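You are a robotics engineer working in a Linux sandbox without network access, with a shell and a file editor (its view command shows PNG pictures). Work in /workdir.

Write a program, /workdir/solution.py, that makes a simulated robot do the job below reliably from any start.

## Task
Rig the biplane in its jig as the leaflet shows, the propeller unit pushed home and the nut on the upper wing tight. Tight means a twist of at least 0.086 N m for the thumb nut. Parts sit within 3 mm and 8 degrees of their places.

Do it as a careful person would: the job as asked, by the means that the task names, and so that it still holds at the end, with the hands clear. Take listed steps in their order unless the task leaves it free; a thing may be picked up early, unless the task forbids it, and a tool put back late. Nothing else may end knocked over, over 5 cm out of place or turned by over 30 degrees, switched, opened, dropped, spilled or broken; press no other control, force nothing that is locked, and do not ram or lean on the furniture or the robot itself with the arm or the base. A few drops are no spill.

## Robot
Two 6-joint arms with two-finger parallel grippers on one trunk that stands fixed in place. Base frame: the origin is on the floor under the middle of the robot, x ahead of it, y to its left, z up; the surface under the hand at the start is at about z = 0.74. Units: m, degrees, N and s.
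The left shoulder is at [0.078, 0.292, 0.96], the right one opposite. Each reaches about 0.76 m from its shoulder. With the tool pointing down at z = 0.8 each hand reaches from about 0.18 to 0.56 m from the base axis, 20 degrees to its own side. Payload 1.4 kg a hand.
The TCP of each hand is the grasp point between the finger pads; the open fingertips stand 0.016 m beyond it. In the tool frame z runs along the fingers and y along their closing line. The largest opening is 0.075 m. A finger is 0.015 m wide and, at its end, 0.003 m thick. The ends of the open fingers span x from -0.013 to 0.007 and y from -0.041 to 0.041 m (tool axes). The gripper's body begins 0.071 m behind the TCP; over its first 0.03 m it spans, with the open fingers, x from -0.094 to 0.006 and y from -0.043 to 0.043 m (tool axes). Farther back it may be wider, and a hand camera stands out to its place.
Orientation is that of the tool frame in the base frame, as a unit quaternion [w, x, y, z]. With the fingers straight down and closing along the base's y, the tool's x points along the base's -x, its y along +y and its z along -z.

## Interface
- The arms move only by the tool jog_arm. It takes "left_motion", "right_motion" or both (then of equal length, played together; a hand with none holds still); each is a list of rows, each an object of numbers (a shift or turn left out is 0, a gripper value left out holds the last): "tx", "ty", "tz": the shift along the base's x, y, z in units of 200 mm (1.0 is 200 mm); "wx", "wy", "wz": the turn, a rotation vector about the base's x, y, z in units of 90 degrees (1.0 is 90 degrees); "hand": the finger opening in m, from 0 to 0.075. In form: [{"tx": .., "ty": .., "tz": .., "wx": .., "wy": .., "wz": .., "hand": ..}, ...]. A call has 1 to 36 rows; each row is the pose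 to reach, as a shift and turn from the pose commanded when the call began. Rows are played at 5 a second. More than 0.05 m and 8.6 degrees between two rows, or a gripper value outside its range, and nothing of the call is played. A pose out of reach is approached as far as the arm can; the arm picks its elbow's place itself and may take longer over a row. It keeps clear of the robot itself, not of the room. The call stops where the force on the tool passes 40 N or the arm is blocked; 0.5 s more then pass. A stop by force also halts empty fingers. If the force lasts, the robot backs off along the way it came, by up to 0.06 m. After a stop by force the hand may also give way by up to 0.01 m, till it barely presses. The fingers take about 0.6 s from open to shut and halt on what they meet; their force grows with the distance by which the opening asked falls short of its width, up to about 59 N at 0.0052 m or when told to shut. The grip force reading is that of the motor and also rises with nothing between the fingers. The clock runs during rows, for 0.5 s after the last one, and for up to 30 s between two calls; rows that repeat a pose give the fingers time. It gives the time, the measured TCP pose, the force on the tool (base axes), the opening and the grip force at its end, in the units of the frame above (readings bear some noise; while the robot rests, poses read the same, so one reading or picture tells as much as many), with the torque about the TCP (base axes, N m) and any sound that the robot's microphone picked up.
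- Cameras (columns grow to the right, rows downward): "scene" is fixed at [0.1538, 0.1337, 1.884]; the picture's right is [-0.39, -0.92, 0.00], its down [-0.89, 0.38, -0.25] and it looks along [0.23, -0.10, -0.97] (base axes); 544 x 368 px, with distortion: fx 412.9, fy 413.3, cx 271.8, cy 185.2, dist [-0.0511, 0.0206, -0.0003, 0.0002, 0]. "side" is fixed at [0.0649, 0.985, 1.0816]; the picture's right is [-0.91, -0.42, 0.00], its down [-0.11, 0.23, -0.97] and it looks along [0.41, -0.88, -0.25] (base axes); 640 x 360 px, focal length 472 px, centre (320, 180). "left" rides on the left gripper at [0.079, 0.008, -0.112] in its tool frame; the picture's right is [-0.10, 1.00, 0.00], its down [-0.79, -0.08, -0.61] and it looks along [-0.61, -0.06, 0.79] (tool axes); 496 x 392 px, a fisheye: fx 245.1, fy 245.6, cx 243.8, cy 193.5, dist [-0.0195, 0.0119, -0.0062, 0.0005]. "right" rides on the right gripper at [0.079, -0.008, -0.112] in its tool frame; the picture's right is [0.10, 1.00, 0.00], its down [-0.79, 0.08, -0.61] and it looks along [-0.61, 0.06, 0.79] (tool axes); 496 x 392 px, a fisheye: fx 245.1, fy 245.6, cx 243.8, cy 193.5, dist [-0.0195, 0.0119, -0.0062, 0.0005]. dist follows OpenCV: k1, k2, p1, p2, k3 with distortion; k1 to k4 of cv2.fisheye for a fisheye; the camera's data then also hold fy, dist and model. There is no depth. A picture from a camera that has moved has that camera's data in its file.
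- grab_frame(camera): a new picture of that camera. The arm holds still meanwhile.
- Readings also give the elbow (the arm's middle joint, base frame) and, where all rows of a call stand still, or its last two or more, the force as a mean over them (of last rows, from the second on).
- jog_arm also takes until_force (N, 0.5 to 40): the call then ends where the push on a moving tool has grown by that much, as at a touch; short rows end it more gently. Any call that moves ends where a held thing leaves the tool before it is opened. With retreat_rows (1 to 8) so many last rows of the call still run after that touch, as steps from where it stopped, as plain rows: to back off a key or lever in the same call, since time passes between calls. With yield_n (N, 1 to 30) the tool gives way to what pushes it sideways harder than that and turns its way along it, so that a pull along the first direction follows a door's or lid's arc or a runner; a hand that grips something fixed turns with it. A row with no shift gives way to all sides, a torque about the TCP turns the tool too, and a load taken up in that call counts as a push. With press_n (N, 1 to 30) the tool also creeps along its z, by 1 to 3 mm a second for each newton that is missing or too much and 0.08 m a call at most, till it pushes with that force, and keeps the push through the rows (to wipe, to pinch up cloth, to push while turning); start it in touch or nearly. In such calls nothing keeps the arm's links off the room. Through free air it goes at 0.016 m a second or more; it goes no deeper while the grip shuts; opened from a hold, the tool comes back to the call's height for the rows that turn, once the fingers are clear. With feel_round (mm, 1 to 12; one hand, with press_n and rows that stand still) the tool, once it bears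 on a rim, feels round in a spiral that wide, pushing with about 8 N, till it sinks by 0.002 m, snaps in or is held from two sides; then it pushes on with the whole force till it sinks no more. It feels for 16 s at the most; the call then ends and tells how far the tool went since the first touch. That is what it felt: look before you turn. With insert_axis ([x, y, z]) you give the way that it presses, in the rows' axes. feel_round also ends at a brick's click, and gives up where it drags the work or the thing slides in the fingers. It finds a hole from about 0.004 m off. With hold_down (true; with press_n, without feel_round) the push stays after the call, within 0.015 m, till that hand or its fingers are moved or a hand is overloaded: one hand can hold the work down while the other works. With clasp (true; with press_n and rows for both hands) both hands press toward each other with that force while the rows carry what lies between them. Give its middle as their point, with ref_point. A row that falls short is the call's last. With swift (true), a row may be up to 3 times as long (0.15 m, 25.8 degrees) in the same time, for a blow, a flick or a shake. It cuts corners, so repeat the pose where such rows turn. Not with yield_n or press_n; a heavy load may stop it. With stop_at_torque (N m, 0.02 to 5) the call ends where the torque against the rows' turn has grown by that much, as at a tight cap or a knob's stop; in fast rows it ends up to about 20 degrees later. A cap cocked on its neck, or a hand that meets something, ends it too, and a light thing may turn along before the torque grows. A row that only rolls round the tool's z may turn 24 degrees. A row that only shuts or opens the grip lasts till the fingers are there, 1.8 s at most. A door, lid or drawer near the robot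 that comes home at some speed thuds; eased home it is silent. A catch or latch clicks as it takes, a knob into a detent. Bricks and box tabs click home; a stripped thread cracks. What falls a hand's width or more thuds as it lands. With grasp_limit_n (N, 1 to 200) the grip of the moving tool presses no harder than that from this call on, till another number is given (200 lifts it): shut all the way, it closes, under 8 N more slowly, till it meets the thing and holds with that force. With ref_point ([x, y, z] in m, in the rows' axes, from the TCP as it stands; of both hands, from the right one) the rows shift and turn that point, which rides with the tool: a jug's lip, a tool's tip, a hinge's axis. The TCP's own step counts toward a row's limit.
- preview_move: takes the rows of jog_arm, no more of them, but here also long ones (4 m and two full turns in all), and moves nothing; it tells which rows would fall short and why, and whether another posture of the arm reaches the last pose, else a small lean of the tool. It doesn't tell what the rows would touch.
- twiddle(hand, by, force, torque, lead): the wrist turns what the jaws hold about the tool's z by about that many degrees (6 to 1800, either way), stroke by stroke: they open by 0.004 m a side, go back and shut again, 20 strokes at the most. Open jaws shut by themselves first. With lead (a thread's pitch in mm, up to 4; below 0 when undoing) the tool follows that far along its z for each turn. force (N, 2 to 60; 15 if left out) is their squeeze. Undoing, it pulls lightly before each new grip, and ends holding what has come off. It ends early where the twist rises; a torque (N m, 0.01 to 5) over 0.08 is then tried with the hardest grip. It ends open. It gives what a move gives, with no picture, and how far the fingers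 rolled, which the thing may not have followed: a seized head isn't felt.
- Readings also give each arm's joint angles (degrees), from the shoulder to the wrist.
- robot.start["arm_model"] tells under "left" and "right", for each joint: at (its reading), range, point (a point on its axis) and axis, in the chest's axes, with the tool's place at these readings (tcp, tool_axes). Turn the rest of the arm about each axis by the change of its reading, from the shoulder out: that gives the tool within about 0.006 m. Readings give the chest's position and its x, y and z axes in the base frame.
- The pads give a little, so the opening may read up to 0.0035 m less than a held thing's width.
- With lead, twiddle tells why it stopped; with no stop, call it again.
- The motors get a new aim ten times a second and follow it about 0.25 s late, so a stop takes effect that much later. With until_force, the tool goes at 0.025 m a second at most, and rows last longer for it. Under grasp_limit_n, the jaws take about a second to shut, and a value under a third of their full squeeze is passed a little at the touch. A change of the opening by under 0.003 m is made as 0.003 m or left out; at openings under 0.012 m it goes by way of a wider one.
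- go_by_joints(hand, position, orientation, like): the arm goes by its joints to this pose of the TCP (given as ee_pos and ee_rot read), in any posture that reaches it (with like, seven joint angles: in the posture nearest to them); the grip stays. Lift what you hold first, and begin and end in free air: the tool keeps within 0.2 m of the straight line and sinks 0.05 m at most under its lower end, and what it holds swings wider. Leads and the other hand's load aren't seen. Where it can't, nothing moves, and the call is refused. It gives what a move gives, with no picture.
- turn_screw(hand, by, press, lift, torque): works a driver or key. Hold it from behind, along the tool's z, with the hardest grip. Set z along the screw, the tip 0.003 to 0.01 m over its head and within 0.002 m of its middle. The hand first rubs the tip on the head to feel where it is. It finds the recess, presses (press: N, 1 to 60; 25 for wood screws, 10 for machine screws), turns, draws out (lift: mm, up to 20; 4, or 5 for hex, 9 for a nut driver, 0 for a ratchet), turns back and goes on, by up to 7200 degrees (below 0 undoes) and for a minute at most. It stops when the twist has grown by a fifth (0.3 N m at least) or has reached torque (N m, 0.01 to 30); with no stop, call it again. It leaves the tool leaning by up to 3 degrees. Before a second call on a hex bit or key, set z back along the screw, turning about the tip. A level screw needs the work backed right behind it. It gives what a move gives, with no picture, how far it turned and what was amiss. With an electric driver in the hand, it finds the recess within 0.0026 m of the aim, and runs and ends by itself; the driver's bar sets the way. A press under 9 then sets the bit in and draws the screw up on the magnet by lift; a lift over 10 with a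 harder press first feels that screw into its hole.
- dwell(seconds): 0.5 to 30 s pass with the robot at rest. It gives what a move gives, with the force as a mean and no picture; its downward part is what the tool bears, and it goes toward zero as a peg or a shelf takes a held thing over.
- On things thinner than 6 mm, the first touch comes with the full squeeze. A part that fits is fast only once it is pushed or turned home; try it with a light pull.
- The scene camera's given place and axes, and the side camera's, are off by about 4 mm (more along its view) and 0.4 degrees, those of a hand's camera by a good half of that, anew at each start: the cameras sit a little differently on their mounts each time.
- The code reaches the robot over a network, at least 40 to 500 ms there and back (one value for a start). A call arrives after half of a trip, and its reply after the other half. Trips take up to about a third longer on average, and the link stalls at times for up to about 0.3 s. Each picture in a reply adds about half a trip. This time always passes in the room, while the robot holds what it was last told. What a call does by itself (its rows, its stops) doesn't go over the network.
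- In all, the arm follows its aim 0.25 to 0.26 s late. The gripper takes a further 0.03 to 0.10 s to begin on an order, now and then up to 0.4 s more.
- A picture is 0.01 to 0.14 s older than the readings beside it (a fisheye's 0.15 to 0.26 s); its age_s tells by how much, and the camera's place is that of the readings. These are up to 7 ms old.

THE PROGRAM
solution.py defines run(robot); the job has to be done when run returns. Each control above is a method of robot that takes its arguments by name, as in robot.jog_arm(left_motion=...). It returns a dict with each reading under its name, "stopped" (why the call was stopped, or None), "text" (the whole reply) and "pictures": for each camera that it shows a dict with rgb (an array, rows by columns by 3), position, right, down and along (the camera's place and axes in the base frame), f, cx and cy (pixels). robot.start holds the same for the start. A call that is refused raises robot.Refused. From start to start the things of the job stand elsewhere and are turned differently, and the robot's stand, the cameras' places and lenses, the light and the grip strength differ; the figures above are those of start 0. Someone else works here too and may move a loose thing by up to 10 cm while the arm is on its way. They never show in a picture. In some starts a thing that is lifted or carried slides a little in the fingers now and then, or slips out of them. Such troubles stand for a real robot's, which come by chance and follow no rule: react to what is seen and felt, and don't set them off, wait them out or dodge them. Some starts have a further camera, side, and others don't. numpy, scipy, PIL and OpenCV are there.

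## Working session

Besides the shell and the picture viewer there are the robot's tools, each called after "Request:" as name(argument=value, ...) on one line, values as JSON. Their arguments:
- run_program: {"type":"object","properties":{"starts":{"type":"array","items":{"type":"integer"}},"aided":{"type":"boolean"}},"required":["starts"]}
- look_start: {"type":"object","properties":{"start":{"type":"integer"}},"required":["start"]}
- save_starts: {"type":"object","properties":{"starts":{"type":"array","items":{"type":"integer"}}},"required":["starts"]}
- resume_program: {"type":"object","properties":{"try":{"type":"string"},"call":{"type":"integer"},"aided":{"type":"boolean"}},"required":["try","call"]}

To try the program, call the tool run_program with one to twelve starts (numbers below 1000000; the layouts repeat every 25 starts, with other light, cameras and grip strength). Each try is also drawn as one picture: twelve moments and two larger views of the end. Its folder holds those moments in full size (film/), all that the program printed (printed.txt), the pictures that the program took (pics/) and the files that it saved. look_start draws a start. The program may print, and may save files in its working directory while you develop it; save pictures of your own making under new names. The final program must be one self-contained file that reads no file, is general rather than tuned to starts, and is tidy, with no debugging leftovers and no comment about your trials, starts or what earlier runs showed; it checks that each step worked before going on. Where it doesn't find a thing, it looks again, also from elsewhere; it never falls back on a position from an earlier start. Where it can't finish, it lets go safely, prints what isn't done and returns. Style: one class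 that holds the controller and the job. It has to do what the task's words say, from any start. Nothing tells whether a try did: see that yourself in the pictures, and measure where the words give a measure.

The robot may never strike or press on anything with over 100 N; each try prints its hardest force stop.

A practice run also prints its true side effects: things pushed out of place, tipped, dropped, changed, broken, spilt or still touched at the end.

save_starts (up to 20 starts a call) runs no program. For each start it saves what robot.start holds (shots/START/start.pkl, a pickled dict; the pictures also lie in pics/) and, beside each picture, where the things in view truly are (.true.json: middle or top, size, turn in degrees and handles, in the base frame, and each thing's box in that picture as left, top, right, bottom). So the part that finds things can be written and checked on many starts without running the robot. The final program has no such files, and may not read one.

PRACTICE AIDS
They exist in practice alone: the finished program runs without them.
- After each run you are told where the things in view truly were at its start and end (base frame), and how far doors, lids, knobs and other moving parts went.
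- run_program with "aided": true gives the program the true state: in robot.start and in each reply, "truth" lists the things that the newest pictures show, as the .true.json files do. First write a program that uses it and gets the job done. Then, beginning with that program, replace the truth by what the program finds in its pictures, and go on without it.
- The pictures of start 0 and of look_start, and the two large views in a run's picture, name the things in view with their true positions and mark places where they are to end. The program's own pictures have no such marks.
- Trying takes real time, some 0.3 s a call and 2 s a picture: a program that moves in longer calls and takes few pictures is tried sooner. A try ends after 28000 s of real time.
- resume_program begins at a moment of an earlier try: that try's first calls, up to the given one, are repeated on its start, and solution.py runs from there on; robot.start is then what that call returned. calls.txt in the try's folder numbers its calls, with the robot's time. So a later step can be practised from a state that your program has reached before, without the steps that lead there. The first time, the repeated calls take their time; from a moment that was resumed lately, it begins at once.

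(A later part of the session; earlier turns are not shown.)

```bash
cd /workdir; ls; wc -l src/*.py
```

```text
build.py
fit.json
lib
pics
runs
shots
solution.py
src
start0
tools
v
   188 src/a_geometry.py
   270 src/b_models.py
   247 src/c_vision.py
    78 src/d_kit.py
   412 src/e_sense.py
   230 src/f_move.py
   524 src/g_hold.py
    77 src/g_nut.py
   273 src/h_job.py
   182 src/z_dev.py
  2481 total
```

```bash
cd /workdir; cat src/g_hold.py
```

```text
    # ---- fine moves

    def slide(self, hand, goal, pace=0.3):
        """Takes the tool to a pose in a straight line."""
        start = self.where(hand + " tool")
        way = difference(goal, start)
        shares = np.linspace(0, 1, int(norm(way[:3]) / 0.01) + 2)[1:]
        path = self.reach(hand, shifted(np.tile(start, (len(shares), 1, 1)), shares[:, None] * way))
        return self.glide(hand, np.clip(path, JOINT_LOW, JOINT_HIGH), pace)

    def nudge(self, hand, step):
        """Moves joints a little, each by a short pulse beyond its friction, and learns how strong that has to be."""
        arm, ways = self.arms[hand], np.sign(step)
        before, side = arm.q, ((ways > 0).astype(int), np.arange(6))
        self.send(hand, [before + ways * arm.pulses[side] + step / PULSE_GAIN, before + step + arm.bias])
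        moved = (arm.q - before) * ways
        change = 0.4 * (np.abs(step) - moved) / PULSE_GAIN + 0.15 * DEG * (moved < 0.04 * DEG)
        arm.pulses[side] = np.clip(arm.pulses[side] + np.abs(ways) * change, 0.5 * PULSE, 1.7 * PULSE)
        self.learn_creep(hand, (arm.q - before) * (step == 0))

    def correct(self, hand, goal, weights, tolerance, joints=range(6)):
        """Nudges the joints that promise most, unless the tool is at a pose already.  The weights rate a motion about the origin."""
        arm, frames = self.arms[hand], self.frames(hand)
        miss = weights @ lever(-frames[6, :3, 3]) @ difference(goal, frames[6])
        if norm(miss) < tolerance:
            return True
        slopes, choices = weights @ screws(frames), []
        sizes = (slopes**2).sum(0)
        for used in np.array(list(itertools.product(*((0, 1) if j in joints else (0,) for j in range(6))))[1:]):
            part = slopes * used
            step = np.linalg.solve(part.T @ part + np.diag(0.03 * sizes + 1e-7), part.T @ miss)
            choices.append((norm(miss - slopes @ step)**2 + sizes @ (used * SCATTER**2 + 0.03 * step**2), step))
        step = min(choices, key=lambda choice: choice[0])[1]
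        if np.abs(step).max() > 0.9 * DEG or step[1]:
            self.glide(hand, [arm.q + step], 0.3)
        else:
            self.nudge(hand, step)
        return False

    def settle(self, hand, goal, tolerance):
        """Takes the tool to a pose in a straight line and corrects what is left."""
        self.slide(hand, goal)
        weights = np.diag([1, 1, 1, 0.03, 0.03, 0.03]) @ lever(goal[:3, 3])
        return any(self.correct(hand, goal, weights, tolerance) for _ in range(5))

    # ---- choosing grips

    def grips(self, name, u):
        """Ways to hold a part, made from numbers between -1 and 1: the tool's poses in the part's frame, and what speaks against them."""
        sites = PARTS[name].sites
        centre, spread, yaw, count, width, slant, cost, roll, swept = (np.array(column, float)[pick(u[:, 0], len(sites))] for column in zip(*sites))
        centre, depth, tilt = (centre + u[:, 1:4] * spread) * MM, 4.5 + 8.5 * u[:, 4], u[:, 5] * slant
        aligned = turned(Z, (yaw + 360 * pick(u[:, 6], count) / count) * DEG) @ turned(X, roll * DEG) @ turned(Y, np.pi * (1 + 0.8 * u[:, 7]))
        turn, axis = turned(Y, tilt * DEG) @ aligned, aligned[:, :3, 1]
        tool = pose(centre) @ turn @ pose(np.c_[2 - 0.15 * depth + 3 * u[:, 8], 0 * depth, -depth] * MM)
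        tip = depth + np.abs((turn[:, :3, 2] * axis).sum(1)) * width / 2
        cost = cost + 0.5 * (u[:, 1:4]**2 * (spread > 0)).sum(1) + (tilt / 9)**2 + (np.maximum(tip - 7, 0) / 4)**2 + 0.5 * u[:, 8]**2
        corners = apply(tool, FINGERTIP * [1, 6, 1])
        short = swept * ((corners[..., 0] < 0) & (corners[..., 2] > 0.7 * MM)).any(1)
        return Bag(tool=tool, centre=centre, axis=axis, width=width * MM, cost=np.where((tip < 13.5) & (short == 0), cost, np.inf))

    def graspable(self, name, grips):
        """Which grips touch their part with the pads alone, with the jaws shut on it or open."""
        good = np.ones(len(grips.tool), bool)
        for piece in self.pieces:
            margin = 0.3 * piece.shape.spacing
            for extra in (margin + 0.8 * MM, 0.009)[:1 + abs(piece.jaw)] if piece.link == 6 else ():
                places = grips.tool[good] @ pose(np.multiply.outer(piece.jaw * (grips.width[good] / 2 + extra), Y))
                good[good] = ~touches(self.shapes[name], apply(places, piece.shape.skin), margin).any(1)
        return good

    def may_do(self, tools, widths, hands, terrain):
        """A quick test of poses of the tool: which are in reach of their hands and keep the gripper's corners off the terrain."""
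        good = tools[:, 2, 2] < 0.3
        for piece in (piece for piece in self.pieces if piece.link == 6):
            corners = piece.shape.corners + np.multiply.outer(piece.jaw * (widths[good, None] / 2 + 0.008), Y)
            points = corners @ tools[good, :3, :3].swapaxes(1, 2) + tools[good, None, :3, 3]
            good[good] = (points[..., 2] > height_at(terrain, points) - 0.5 * MM).all(1)
        for h, hand in enumerate(HANDS):
            k = good & (hands == h)
            good[k] = (joint_room(self.reach(hand, tools[k])) > 0) & (self.arms[hand].load is None)
        return good

    def rate(self, hand, tools, widths, end):
        """What speaks against having the tool at these poses at one end of a carry; 100 or more where it can't be done."""
        q, backed, risen = (self.reach(hand, t) for t in (tools, tools @ pose(-0.03 * Z), pose(end.rise) @ tools))
        room = np.minimum(joint_room(q), np.minimum(joint_room(backed), joint_room(risen)) + 2 * DEG)
        cost, free = (np.clip(12 - room / DEG, 0, 14) / 7)**2 + 1.5 * (1 + tools[:, 2, 2]) + 3, room > 2 * DEG
        for extra in (0, 0.016):
            widths = np.minimum(widths + extra, OPEN)
            free[free] = self.fits(hand, q[free], end.terrain, 1 * MM, widths[free], False, 0.5 * MM)
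        free[free] = self.fits(hand, backed[free], end.terrain, 2.5 * MM, widths[free], False)
        cost += 100 * ~free
        for margin, floor in ((3 * MM, 1.7 * MM), (6 * MM, 3 * MM)):
            free[free] = self.fits(hand, q[free], end.terrain, margin, widths[free], False, floor)
            cost -= 1.5 * free
        return cost

    def carries(self, name, start, end):
        """Searches, for each pair of poses at the two ends of a carry, the best hand and grip; all found, the best first."""
        shape, (axis, count, flips), pairs = self.shapes[name], PARTS[name].symmetry, max(len(start.places), len(end.places))
        u, found = self.rng.uniform(-1, 1, (25000, 19)), None
        for spread in (0.3, 0.2, 0.15, 0.1, 0.06, 0):
            c = self.grips(name, u)
            c.u, c.hand, c.pair, c.twin = u, pick(u[:, 9], 2), pick(u[:, 10], pairs), turned(axis, 2 * np.pi * pick(u[:, 11], count) / count)
            if flips:
                flipped = turned(X, np.pi * pick(u[:, 12], 2) * (abs(self.where(name)[2, 2]) < 0.9))
                c.twin = pose(shape.middle) @ c.twin @ flipped @ pose(-shape.middle)
            for key, side, first in (("start", start, 13), ("end", end, 16)):
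                places, tilt = side.places[c.pair % len(side.places)] @ (c.twin if key == "end" else np.eye(4)), c.u[:, first:first + 3]
                askew = shifted(places @ pose(c.centre), np.c_[0 * tilt, tilt**3 * side.slack * DEG]) @ pose(-c.centre)
                if key == "end":
                    askew[:, 2, 3] += apply(places, shape.corners)[..., 2].min(1) - apply(askew, shape.corners)[..., 2].min(1)
                vars(c)[key], c.cost = askew, c.cost + 3 * (tilt**6).sum(1) * (side.slack > 0)
                c = subset(c, np.isfinite(c.cost) & self.may_do(askew @ c.tool, c.width, c.hand, side.terrain))
            c = subset(c, slice(1000))
            c = subset(c, self.graspable(name, c))
            for h, hand in enumerate(HANDS):
                k = c.hand == h
                c.cost[k] += self.rate(hand, c.start[k] @ c.tool[k], c.width[k], start) + self.rate(hand, c.end[k] @ c.tool[k], c.width[k], end)
            found = c if found is None else Bag(**{key: np.concatenate([value, vars(found)[key]]) for key, value in vars(c).items()})
            found = subset(found, np.argsort(found.cost))
            if (found.cost < 2).sum() > 15 * np.sqrt(pairs):
                break
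            u = self.rng.uniform(-1, 1, (6000 if (found.cost < 100).any() else 50000, 19))
            if len(found.cost):
                elite = found.u[np.argsort(found.cost + self.rng.uniform(0, 20 * spread, len(found.cost)))[:80]]
                mutants = np.clip(self.rng.choice(elite, 5000) + spread * self.rng.normal(size=(5000, 19)) * self.rng.random((5000, 1)) * 1.5, -1, 1)
                u[:5000] = np.where(self.rng.random(mutants.shape) < 0.05 + 0.5 * (np.arange(19) == 10), u[:5000], mutants)
        return subset(found, found.cost < 100)

    def stopovers(self, name, terrain):
        """Places where a part can wait for another grip: upright or, if it isn't upright now, also on its sides."""
        part = PARTS[name]
        sides = [up for up in part.ups if np.dot(up, part.ups[0]) < 0.5 and self.where(name)[2, :3] @ part.ups[0] < 0.5]
        if part.holder == "tray" and self.where(name)[2, 2] > 0.5:
            return []
        return np.concatenate([self.spots(name, terrain, up)[:60 // (1 + len(sides))] for up in part.ups[:1] + sides])

    def spots(self, name, terrain, up):
        """Free places on the bench or the rack where a part can lie with some side up."""
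        n, shape, standing = 4000, self.shapes[name], upright(up)
        points = apply(standing, shape.skin)
        feet = points[points[:, 2] < points[:, 2].min() + 1.5 * MM]
        spots = self.rng.uniform((-0.14, -0.45, 0), (0.2, 0.3, 0), (n, 3)) - points[:, 2].min() * Z
        places = self.where("jig") @ pose(spots, self.rng.uniform(-np.pi, np.pi, (n, 1)) * Z)
        soles, level = apply(places, feet), self.where("bench")[2, 3]
        around = np.stack([height_at(terrain, soles + 0.007 * step) for step in (X, -X, Y, -Y)], -1) - level
        on_bench = apply(inverse(self.where("bench")), soles)[..., 0].min(1) > self.shapes["bench"].corners[:, 0].min() + 0.014
        good = on_bench & (np.ptp(around, axis=2).max(1) < 1.5 * MM) & (around.min((1, 2)) > -2 * MM) & (around.max((1, 2)) < 6.5 * MM)
        places, lift = places[good], around[good].max((1, 2))
        places[:, 2, 3] += lift
        body = apply(places, points)
        clear = (np.maximum(body[..., 2] - 2 * MM, (level + lift + 1.5 * MM)[:, None]) > height_at(terrain, body, 0.014)).all(1)
        places = (places[clear] @ standing)[:60]
        if PARTS[name].holder == "rack":
            spots = np.maximum(self.rng.uniform((-80, -14, 14.8), (170, 14, 14.8), (200, 3)), (-22.5, -14, 0)) * MM
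            racked = self.where("rack") @ pose(spots, self.rng.normal(size=(200, 1)) * 5 * DEG * Z)
            body = apply(racked, shape.skin)
            places = np.concatenate([racked[(height_at(terrain, body, 0.01) < body[..., 2] + 1.5 * MM).all(1)][:30], places[:10]])
        return places

    def seat_of(self, name):
        on = SEATS[name].on
        return (self.where(on) if on in self.fitted + ["jig"] else self.seat_of(on)) @ pose(SEATS[name].at)

    def in_the_way(self, name, of):
        """Whether a part lies where another is to go."""
        points, there = apply(self.where(name), self.shapes[name].skin), apply(self.seat_of(of), self.shapes[of].skin)
        gaps, nearest = cKDTree(there[:, :2]).query(points[:, :2])
        return ((gaps < 0.03) & (points[:, 2] > there[nearest, 2] - 0.022)).any()

    def plan(self, name, early=False):
        """Chooses a carry that takes a part to its seat or else to a spot from where that can be done.

        Early, it reckons with the parts that are to be fitted before this one."""
        part, seat, goal = PARTS[name], SEATS[name], self.seat_of(name)
        first = [other for other in list(PARTS)[:list(PARTS).index(name)] if other not in self.fitted and early]
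        seated = [(self.shapes[other], self.seat_of(other)) for other in first]
        now, later = self.terrain(name), self.terrain(name, *first, extra=seated)

        def end(places, terrain, slack=part.slack, rise=0.025 * Z):
            return Bag(places=places.reshape(-1, 4, 4), terrain=terrain, slack=slack, rise=rise)

        last, choices = end(goal, later, seat.slack, -goal[:3, :3] @ seat.way * (seat.depth + 0.012)), []
        if not any(self.in_the_way(name, other) for other in first):
            direct = self.carries(name, end(self.where(name), later), last)
            choices += [Bag(**vars(subset(direct, 0)), total=direct.cost[0], spot=False)] if len(direct.cost) else []
        spots = self.stopovers(name, self.terrain(name, extra=seated)) if not choices or choices[0].total > 7 else []
        if len(spots):
            onward = 40 + 3 * norm(rotvec(spots @ inverse(goal)))
            ups = self.carries(name, end(spots, later), last)
            np.minimum.at(onward, ups.pair, ups.cost)
            good = np.flatnonzero(onward < onward.min() + 4)
            downs = self.carries(name, end(self.where(name), now), end(spots[good], now))
            if not len(downs.cost):
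                good, downs = np.arange(len(spots)), self.carries(name, end(self.where(name), now), end(spots, now))
            totals = 0.6 * downs.cost + onward[good[downs.pair]] + 2
            choices += [Bag(**vars(subset(downs, totals.argmin())), total=totals.min(), spot=True)] if len(totals) else []
        return min(choices, key=lambda choice: choice.total, default=None)

    # ---- holding

    def take(self, name, carry):
        """Grips a part and lifts it.  Gives whether it is in the hand."""
        hand = HANDS[carry.hand]
        arm, grip, way_out = self.arms[hand], inverse(self.where(name)) @ carry.start @ carry.tool, self.way_out(name)
        opening = min(carry.width + 0.016, OPEN)
        if not self.travel(hand, self.reach(hand, self.where(name) @ grip @ pose(-0.03 * Z)), opening):
            return False
        for back, tolerance in ((0.016, 2 * MM), (0, 1.2 * MM)):
            seen, goal = self.sees(self.look(hand), name), self.where(name) @ grip @ pose(-back * Z)
            if not seen or not self.settle(hand, goal, tolerance) and norm(difference(goal, self.where(hand + " tool"))[:3]) > 3 * tolerance:
                self.withdraw(hand)
                return False
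        self.look(hand)
        self.send(hand, [arm.command] * 7, 0, grasp_limit_n=SQUEEZE)
        if not max(carry.width - 0.006, 0.0003) < arm.width < carry.width + 0.004:
            self.withdraw(hand, opening)
            self.loosen(name, six(3, 5))
            return False
        tool = self.where(hand + " tool")
        held = inverse(tool) @ self.where(name)
        centre, askew = apply(held, carry.centre), np.cross(held[:3, :3] @ carry.axis, carry.tool[:3, :3].T @ carry.axis)
        end = inverse(self.where("jig") if carry.spot else self.seat_of(name)) @ carry.end @ inverse(carry.twin)
< truncated lines 227-272 >
...es[name], self.terrain()
        self.clear(hand)
        for up in sorted(PARTS[name].ups, key=lambda up: -self.where(name)[2, :3] @ up):
            spots = self.spots(name, terrain, up)
            if not len(spots):
                continue
            spots, tilts = self.rng.choice(spots, n), unit(self.rng.normal(size=(n, 3)) * (X + Y)) * np.linspace(0, 1.15, n)[:, None]**2
            places = shifted(spots @ pose(shape.middle), np.c_[0 * tilts, tilts]) @ pose(-shape.middle)
            places[:, 2, 3] += apply(spots, shape.corners)[..., 2].min(1) - apply(places, shape.corners)[..., 2].min(1)
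            for place in places[self.allows(hand, places, 2.5 * MM)][:4]:
                self.arms[hand].grip.end = inverse(self.where("jig")) @ place
                if self.put_down(hand):
                    return
        raise RuntimeError(f"there is no room to put the {name} down")

    # ---- pushing

    def levers(self, hand, point, way):
        """How far a point that rides with a hand goes some way with each joint."""
        return way @ (lever(point) @ screws(self.frames(hand)))[:3]

    def relax(self, hand):
        self.send(hand, [self.arms[hand].q + self.arms[hand].bias])

    def swing(self, hand, point, drop, force):
        """Lowers a point by the shoulder alone till it has sunk so far or is met with a force."""
        arm = self.arms[hand]
        start, levers, lead = arm.q, self.levers(hand, point, -Z), arm.band[1]
        while levers @ (arm.q - start) < drop and start[1] + lead - arm.q[1] < arm.band[1] + 0.8 * DEG + force * levers[1] / STIFFNESS[1]:
            if not self.send(hand, [start + arm.bias + np.eye(6)[1] * (lead + step * DEG) for step in (0.1, 0.2, 0.3, 0.3)]):
                break
            lead += 0.3 * DEG
            log("  swing lead %.2f" % (lead / DEG), (arm.q - start) / DEG, "sunk %.2f" % (levers @ (arm.q - start) / MM))

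    def push(self, hand, point, force, shake=0):
        """Pushes at a point with a force, while the turret and the wrist tremble if asked to, and keeps pushing."""
        arm, levers = self.arms[hand], self.levers(hand, point, unit(force))
        goal = arm.q + arm.bias + norm(force) * levers / STIFFNESS + np.eye(6)[1] * arm.band * -unit(force)[2]
        beats = np.sign(np.sin(np.outer(np.arange(24) + 0.5, [np.pi, 0, 0, np.pi / 2, np.pi, np.pi / 3])))
        trembles = shake * beats * PULSE * np.minimum(np.linspace(0.8, 2.5, 24), 1.3)[:, None]
        self.send(hand, list(np.linspace(arm.command, goal, 5)[1:]) + list(goal + trembles)[:24 * (shake > 0)] + [goal])

    def guard(self, hand, name):
        """Holds shut fingers just over the plane, so that it can't tip when a part is pushed in, with their camera on the seat."""
        n, seat, other, terrain = 40000, SEATS[name], OTHER[hand], self.terrain()
        pivot, patches = seat.seesaw[0], self.rng.choice(seat.seesaw[1:].reshape(-1, 2, 3), n)
        spots, leans = self.rng.uniform(patches[:, 0], patches[:, 1]), np.c_[self.rng.uniform(-75, 75, (n, 2)), np.zeros(n)] * DEG
        tools = pose(turn=leans) @ turned(Z, self.rng.uniform(-np.pi, np.pi, n)) @ turned(Y, np.pi)
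        tips = apply(tools, FINGERTIP)
        tools[:, :3, 3] = spots - tips[np.arange(n), tips[..., 2].argmin(1)] + 1.3 * MM * Z
        places = self.where(seat.on) @ tools
        q, above, high = (self.reach(hand, pose(lift * Z) @ places) for lift in (0, 0.003, 0.015))
        k = np.flatnonzero((np.minimum(joint_room(q), joint_room(high)) > 5 * DEG) & (norm(leans) < 78 * DEG))
        k = k[self.fits(hand, above[k], terrain, 5 * MM, 0, floor=2 * MM)]
        meetings, candidates = ((q, None), (high, None), (q, self.reach(other, self.aim(other, 0)))), k
        for gap in (0.018, 0.012, 0.007):
            k = candidates
            for postures, other_q in meetings:
                k = k[self.apart(hand, postures[k], gap, other_q, 0)]
            if len(k) > 8:
                break
        outward = unit((seat.at - pivot) * (X + Y))
        ratios = (seat.at - pivot) @ outward / ((pivot - spots[k]) @ outward)
        twists = screws(self.frames(hand, q[k]))
        levers = twists[:, 2] + np.cross(twists[:, 3:].swapaxes(1, 2), apply(self.where(seat.on), spots[k])[:, None])[..., 2]
        gives = ratios * (1.3 * MM + 4 * ratios * (levers**2 / STIFFNESS).sum(1))
        firm = np.argsort(gives * self.rng.uniform(1, 2.5, len(k)))[:40]
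        costs = self.doubts_from(hand, q[k[firm]], self.mouth(name), [name], seat.on) + 0.12 * gives[firm]
        log("guard", len(k), np.sort(costs)[:3] / MM, gives[firm][np.argsort(costs)][:3] / MM)
        best = next((i for i in k[firm][np.argsort(costs)][:4] if self.travel(hand, high[i], 0)), None)
        if best is None:
            return False
        for lift in (0.008, 0):
            self.look(hand)
            self.settle(hand, pose(lift * Z) @ self.where(seat.on) @ tools[best], 1.2 * MM + lift)
        log("guarding at", spots[best] / MM, "lean", leans[best] / DEG, mmdeg(difference(self.where(hand + " tool"), self.where(seat.on) @ tools[best])))
        return True

    def press(self, name, spot, force):
        """Pushes a part home at a spot of it, with the tips or the back of shut fingers.  Gives whether they could get there."""
        n, terrain, way = 9000, self.terrain(), SEATS[name].way
        faces, leans = self.rng.integers(len(FINGER_FACES), size=n), np.c_[self.rng.uniform(-1, 1, (n, 2)), np.zeros(n)]
        touches, limits = np.array([upright(normal) @ pose(np.multiply(place, -MM)) for place, normal, _ in FINGER_FACES]), np.array([face[2] for face in FINGER_FACES])
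        tools = (pose(spot) @ inverse(upright(way)) @ pose(turn=leans * limits[faces, None] * DEG)
                 @ turned(Z, self.rng.uniform(-np.pi, np.pi, n)) @ touches[faces])
        for hand in (hand for hand in self.nearer(self.middle(name)) if not self.arms[hand].load):
            q, near, far = (self.reach(hand, self.where(name) @ pose(-back * way) @ tools) for back in (0, 0.007, 0.018))
            k = np.flatnonzero(np.minimum(joint_room(q), joint_room(far)) > 6 * DEG)
            k = k[self.fits(hand, near[k], terrain, 2 * MM, 0) & self.fits(hand, far[k], terrain, 7 * MM, 0)]
            k = k[np.argsort(norm(leans[k]) + 1.5 * (faces[k] > 0))][:4]
            best = next((i for i in k if self.clear(hand) and self.travel(hand, far[i], 0)), None)
            if best is None:
                continue
            log("press", hand, faces[best], leans[best], q[best] / DEG)
            for back in (0.012, 0.003):
                self.look(hand)
                self.settle(hand, self.where(name) @ pose(-back * way) @ tools[best], 0.4 * MM + 0.15 * back)
            self.slide(hand, self.seat_of(name) @ pose(1 * MM * way) @ tools[best])
            point, heading = apply(self.where(name), spot), self.seat_of(name)[:3, :3] @ unit(way - 0.1 * Z)
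            self.push(hand, point, min(force, 0.03 / (self.levers(hand, point, heading)**2 / STIFFNESS).sum()) * heading)
            self.relax(hand)
            self.slide(hand, self.seat_of(name) @ pose(-0.018 * way) @ tools[best])
            self.put(name, self.seat_of(name), six(1.5, 2))
            return True
        return False

    def lift(self, hand, shift=0.025 * Z):
        self.slide(hand, pose(shift) @ self.where(hand + " tool"))

    def way_out(self, name):
        """The shift that gets a part clear: out of its seat if it is in there, else upward."""
        seat = SEATS[name]
        if norm(np.cross(self.gaps(name), seat.way)).max() < 6 * MM and abs(self.height(name)) < seat.depth + 1 * MM:
            return -self.seat_of(name)[:3, :3] @ seat.way * (seat.depth - self.height(name) + 0.012)
        return 0.025 * Z

    # ---- fitting

    def aim(self, hand, lift):
        """The pose of the tool that has the part which it holds so far before its seat, as that was while at rest."""
        arm = self.arms[hand]
        return self.tool_for(hand, self.where("jig") @ arm.grip.seat @ pose(-lift * SEATS[arm.load].way) @ arm.grip.end)

    def note_seat(self, hand):
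        self.arms[hand].grip.seat = inverse(self.where("jig")) @ self.seat_of(self.arms[hand].load)

    def mouth(self, name):
        seat = SEATS[name]
        return apply(self.seat_of(name), seat.keys.mean(0) - seat.depth * seat.way)

    def gaps(self, name):
        """How far each of a part's key points is from its place, in the seat's axes."""
        return apply(inverse(self.seat_of(name)) @ self.where(name), SEATS[name].keys) - SEATS[name].keys

    def height(self, name):
        return -self.gaps(name).mean(0) @ SEATS[name].way

    def is_within(self, name, height, aside=2 * MM):
        """Whether a part is in line with its seat and at most so far short of it."""
        gaps, way = self.gaps(name), SEATS[name].way
        return norm(np.cross(gaps, way)).max() < aside and -2 * MM < self.height(name) < height

    def is_home(self, name, slack=1 * MM):
        """Whether a part is as far in its seat as it goes when let go, give or take a slack."""
        seat, tilt = SEATS[name], norm(self.seat_of(name)[:3, 2] - self.where(name)[:3, 2])
        if name == "nut":
            return norm(self.gaps(name)[0, :2]) < 1 * MM + slack and self.height(name) < seat.rest + slack and tilt < 12 * DEG
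        if name == "propeller":
            return self.is_within(name, seat.gate, 2 * MM + slack) and tilt < 12 * DEG
        return self.is_within(name, seat.rest + slack) and (-self.gaps(name) @ seat.way).max() < seat.rest + 1.4 * slack and tilt < 6.5 * DEG

    def is_level(self):
        """Whether the plane rests in its jig."""
        return all(self.is_home(name) for name in itertools.takewhile(self.fitted.__contains__, PLANE))

    def look_twice(self, hand):
        return [self.look(hand), self.look(OTHER[hand])]

    def entry(self, hand):
        """How the tool moves about the origin when the part in it goes one unit toward its seat by the fewest joints."""
        name, twists = self.arms[hand].load, screws(self.frames(hand))
        way, moves = self.seat_of(name)[:3, :3] @ SEATS[name].way, lever(self.mouth(name)) @ twists
        if SEATS[name].way[2]:
            return twists[:, 1] / (way @ moves[:3, 1])
        return twists[:, [0, 3]] @ np.linalg.solve(moves[:2, [0, 3]], way[:2])

    def line_up(self, hand, tolerance):
        """Nudges a part, under both cameras, to where its entry leads into its seat's mouth."""
        name = self.arms[hand].load
        seat = SEATS[name]
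        for attempt in range(24):
            shots = self.look_twice(hand)
            if not self.is_level() or self.belie(shots, name) or self.belie(shots, seat.on) or self.doubt(name, seat.on) > 3 * MM:
                self.show(name, "ABORT level %d belied %d %d" % (self.is_level(), self.belie(shots, name), self.belie(shots, seat.on)))
                return False
            self.note_seat(hand)
            way, keys = self.seat_of(name)[:3, :3] @ seat.way, apply(self.where(name), seat.keys)
            moves, entry, tool = np.array([lever(key)[:3] for key in keys]), self.entry(hand), self.where(hand + " tool")
            aside = np.vstack((np.eye(3) - np.outer(way, way)) @ moves) / np.sqrt(len(keys))
            weights = np.vstack([aside, 0.012 * np.eye(6)[3:]]) @ (np.eye(6) - np.outer(entry, way @ moves.mean(0)))
            goal, hover = self.aim(hand, seat.depth), self.height(name) - seat.depth
            self.show(name, "miss %.2f" % (norm(weights @ lever(-tool[:3, 3]) @ difference(goal, tool)) / MM))
            if seat.way[2] and 7.5 * MM < hover < 17 * MM:
                before = self.arms[hand].q
                self.swing(hand, self.mouth(name), hover - 6.5 * MM, 0)
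                self.relax(hand)
                self.learn_creep(hand, (self.arms[hand].q - before) * np.eye(6)[2])
            elif not 1 * MM < hover < 7.5 * MM:
                self.slide(hand, shifted(goal, lever(goal[:3, 3]) @ entry * -MM * (10 if seat.way[2] and hover > 5 * MM else 4.5)))
            elif self.correct(hand, goal, weights, tolerance * (1 + attempt / 12), (0, 2, 3, 4, 5)):
                return True
        return False

    def watch(self, hand, name):
        """Brings a hand's camera to where it sees a part meet its seat."""
        return any(self.view(hand, self.mouth(name), [name], reference=SEATS[name].on, distances=(far, far + 0.1)) for far in (0.12, 0.22, 0.32))

    def edge_on(self, hand, height):
        """Nudges the part in a hand along its entry till it is only so far short of its seat."""
        name = self.arms[hand].load
        weights = np.diag([1, 1, 0, 0, 0, 0]) @ lever(self.mouth(name))
        for _ in range(int((self.height(name) - height) / (1.5 * MM)) + 2):
            if self.height(name) > height:
                self.correct(hand, self.aim(hand, max(self.height(name) - 2 * MM, height - 0.5 * MM)), weights, 0, (0, 3))
                self.show(name, "edging")

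    def work_in(self, hand, force):
        """Shakes the part in a hand while pushing it toward its seat."""
        name = self.arms[hand].load
        self.push(hand, apply(self.where(name), SEATS[name].keys.mean(0)), force * self.seat_of(name)[:3, :3] @ SEATS[name].way, 1)
        self.relax(hand)
        self.look_twice(hand)
        self.show(name, "shaken")

    def move_in(self, hand, goal):
        self.slide(hand, goal)
        self.look_twice(hand)
        self.show(self.arms[hand].load, "lowered")

    def insert(self, hand):
        """Takes the part in a hand into its seat.  Gives whether it is in far enough to be let go."""
        name = self.arms[hand].load
        seat = SEATS[name]
        inside = seat.depth - 2 * MM
        for attempt in range(6):
            if attempt:
                self.slide(hand, self.aim(hand, seat.depth + 0.007))
            if not self.line_up(hand, seat.play):
                continue
            if seat.way[2]:
                self.swing(hand, self.mouth(name), self.height(name) - inside + 0.5 * MM, 1)
            else:
                self.edge_on(hand, inside - 0.5 * MM)
            self.relax(hand)
            self.look_twice(hand)
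            self.show(name, "swung")
            if not self.is_within(name, inside):
                self.work_in(hand, 1.5)
            if self.is_within(name, inside):
                break
        else:
            return False
        self.checkpoint("entered " + name)
        for force in (0, 2, 0, 3, 0, 4, 0):
            if self.is_within(name, seat.rest) or not self.is_level():
                break
            if force:
                self.work_in(hand, force)
            else:
                self.move_in(hand, pose(-0.7 * MM * Z) @ self.aim(hand, 0))
            if not self.is_level():
                self.move_in(hand, self.aim(hand, max(self.height(name), 0)))
        return self.is_within(name, seat.gate, 3 * MM)
```

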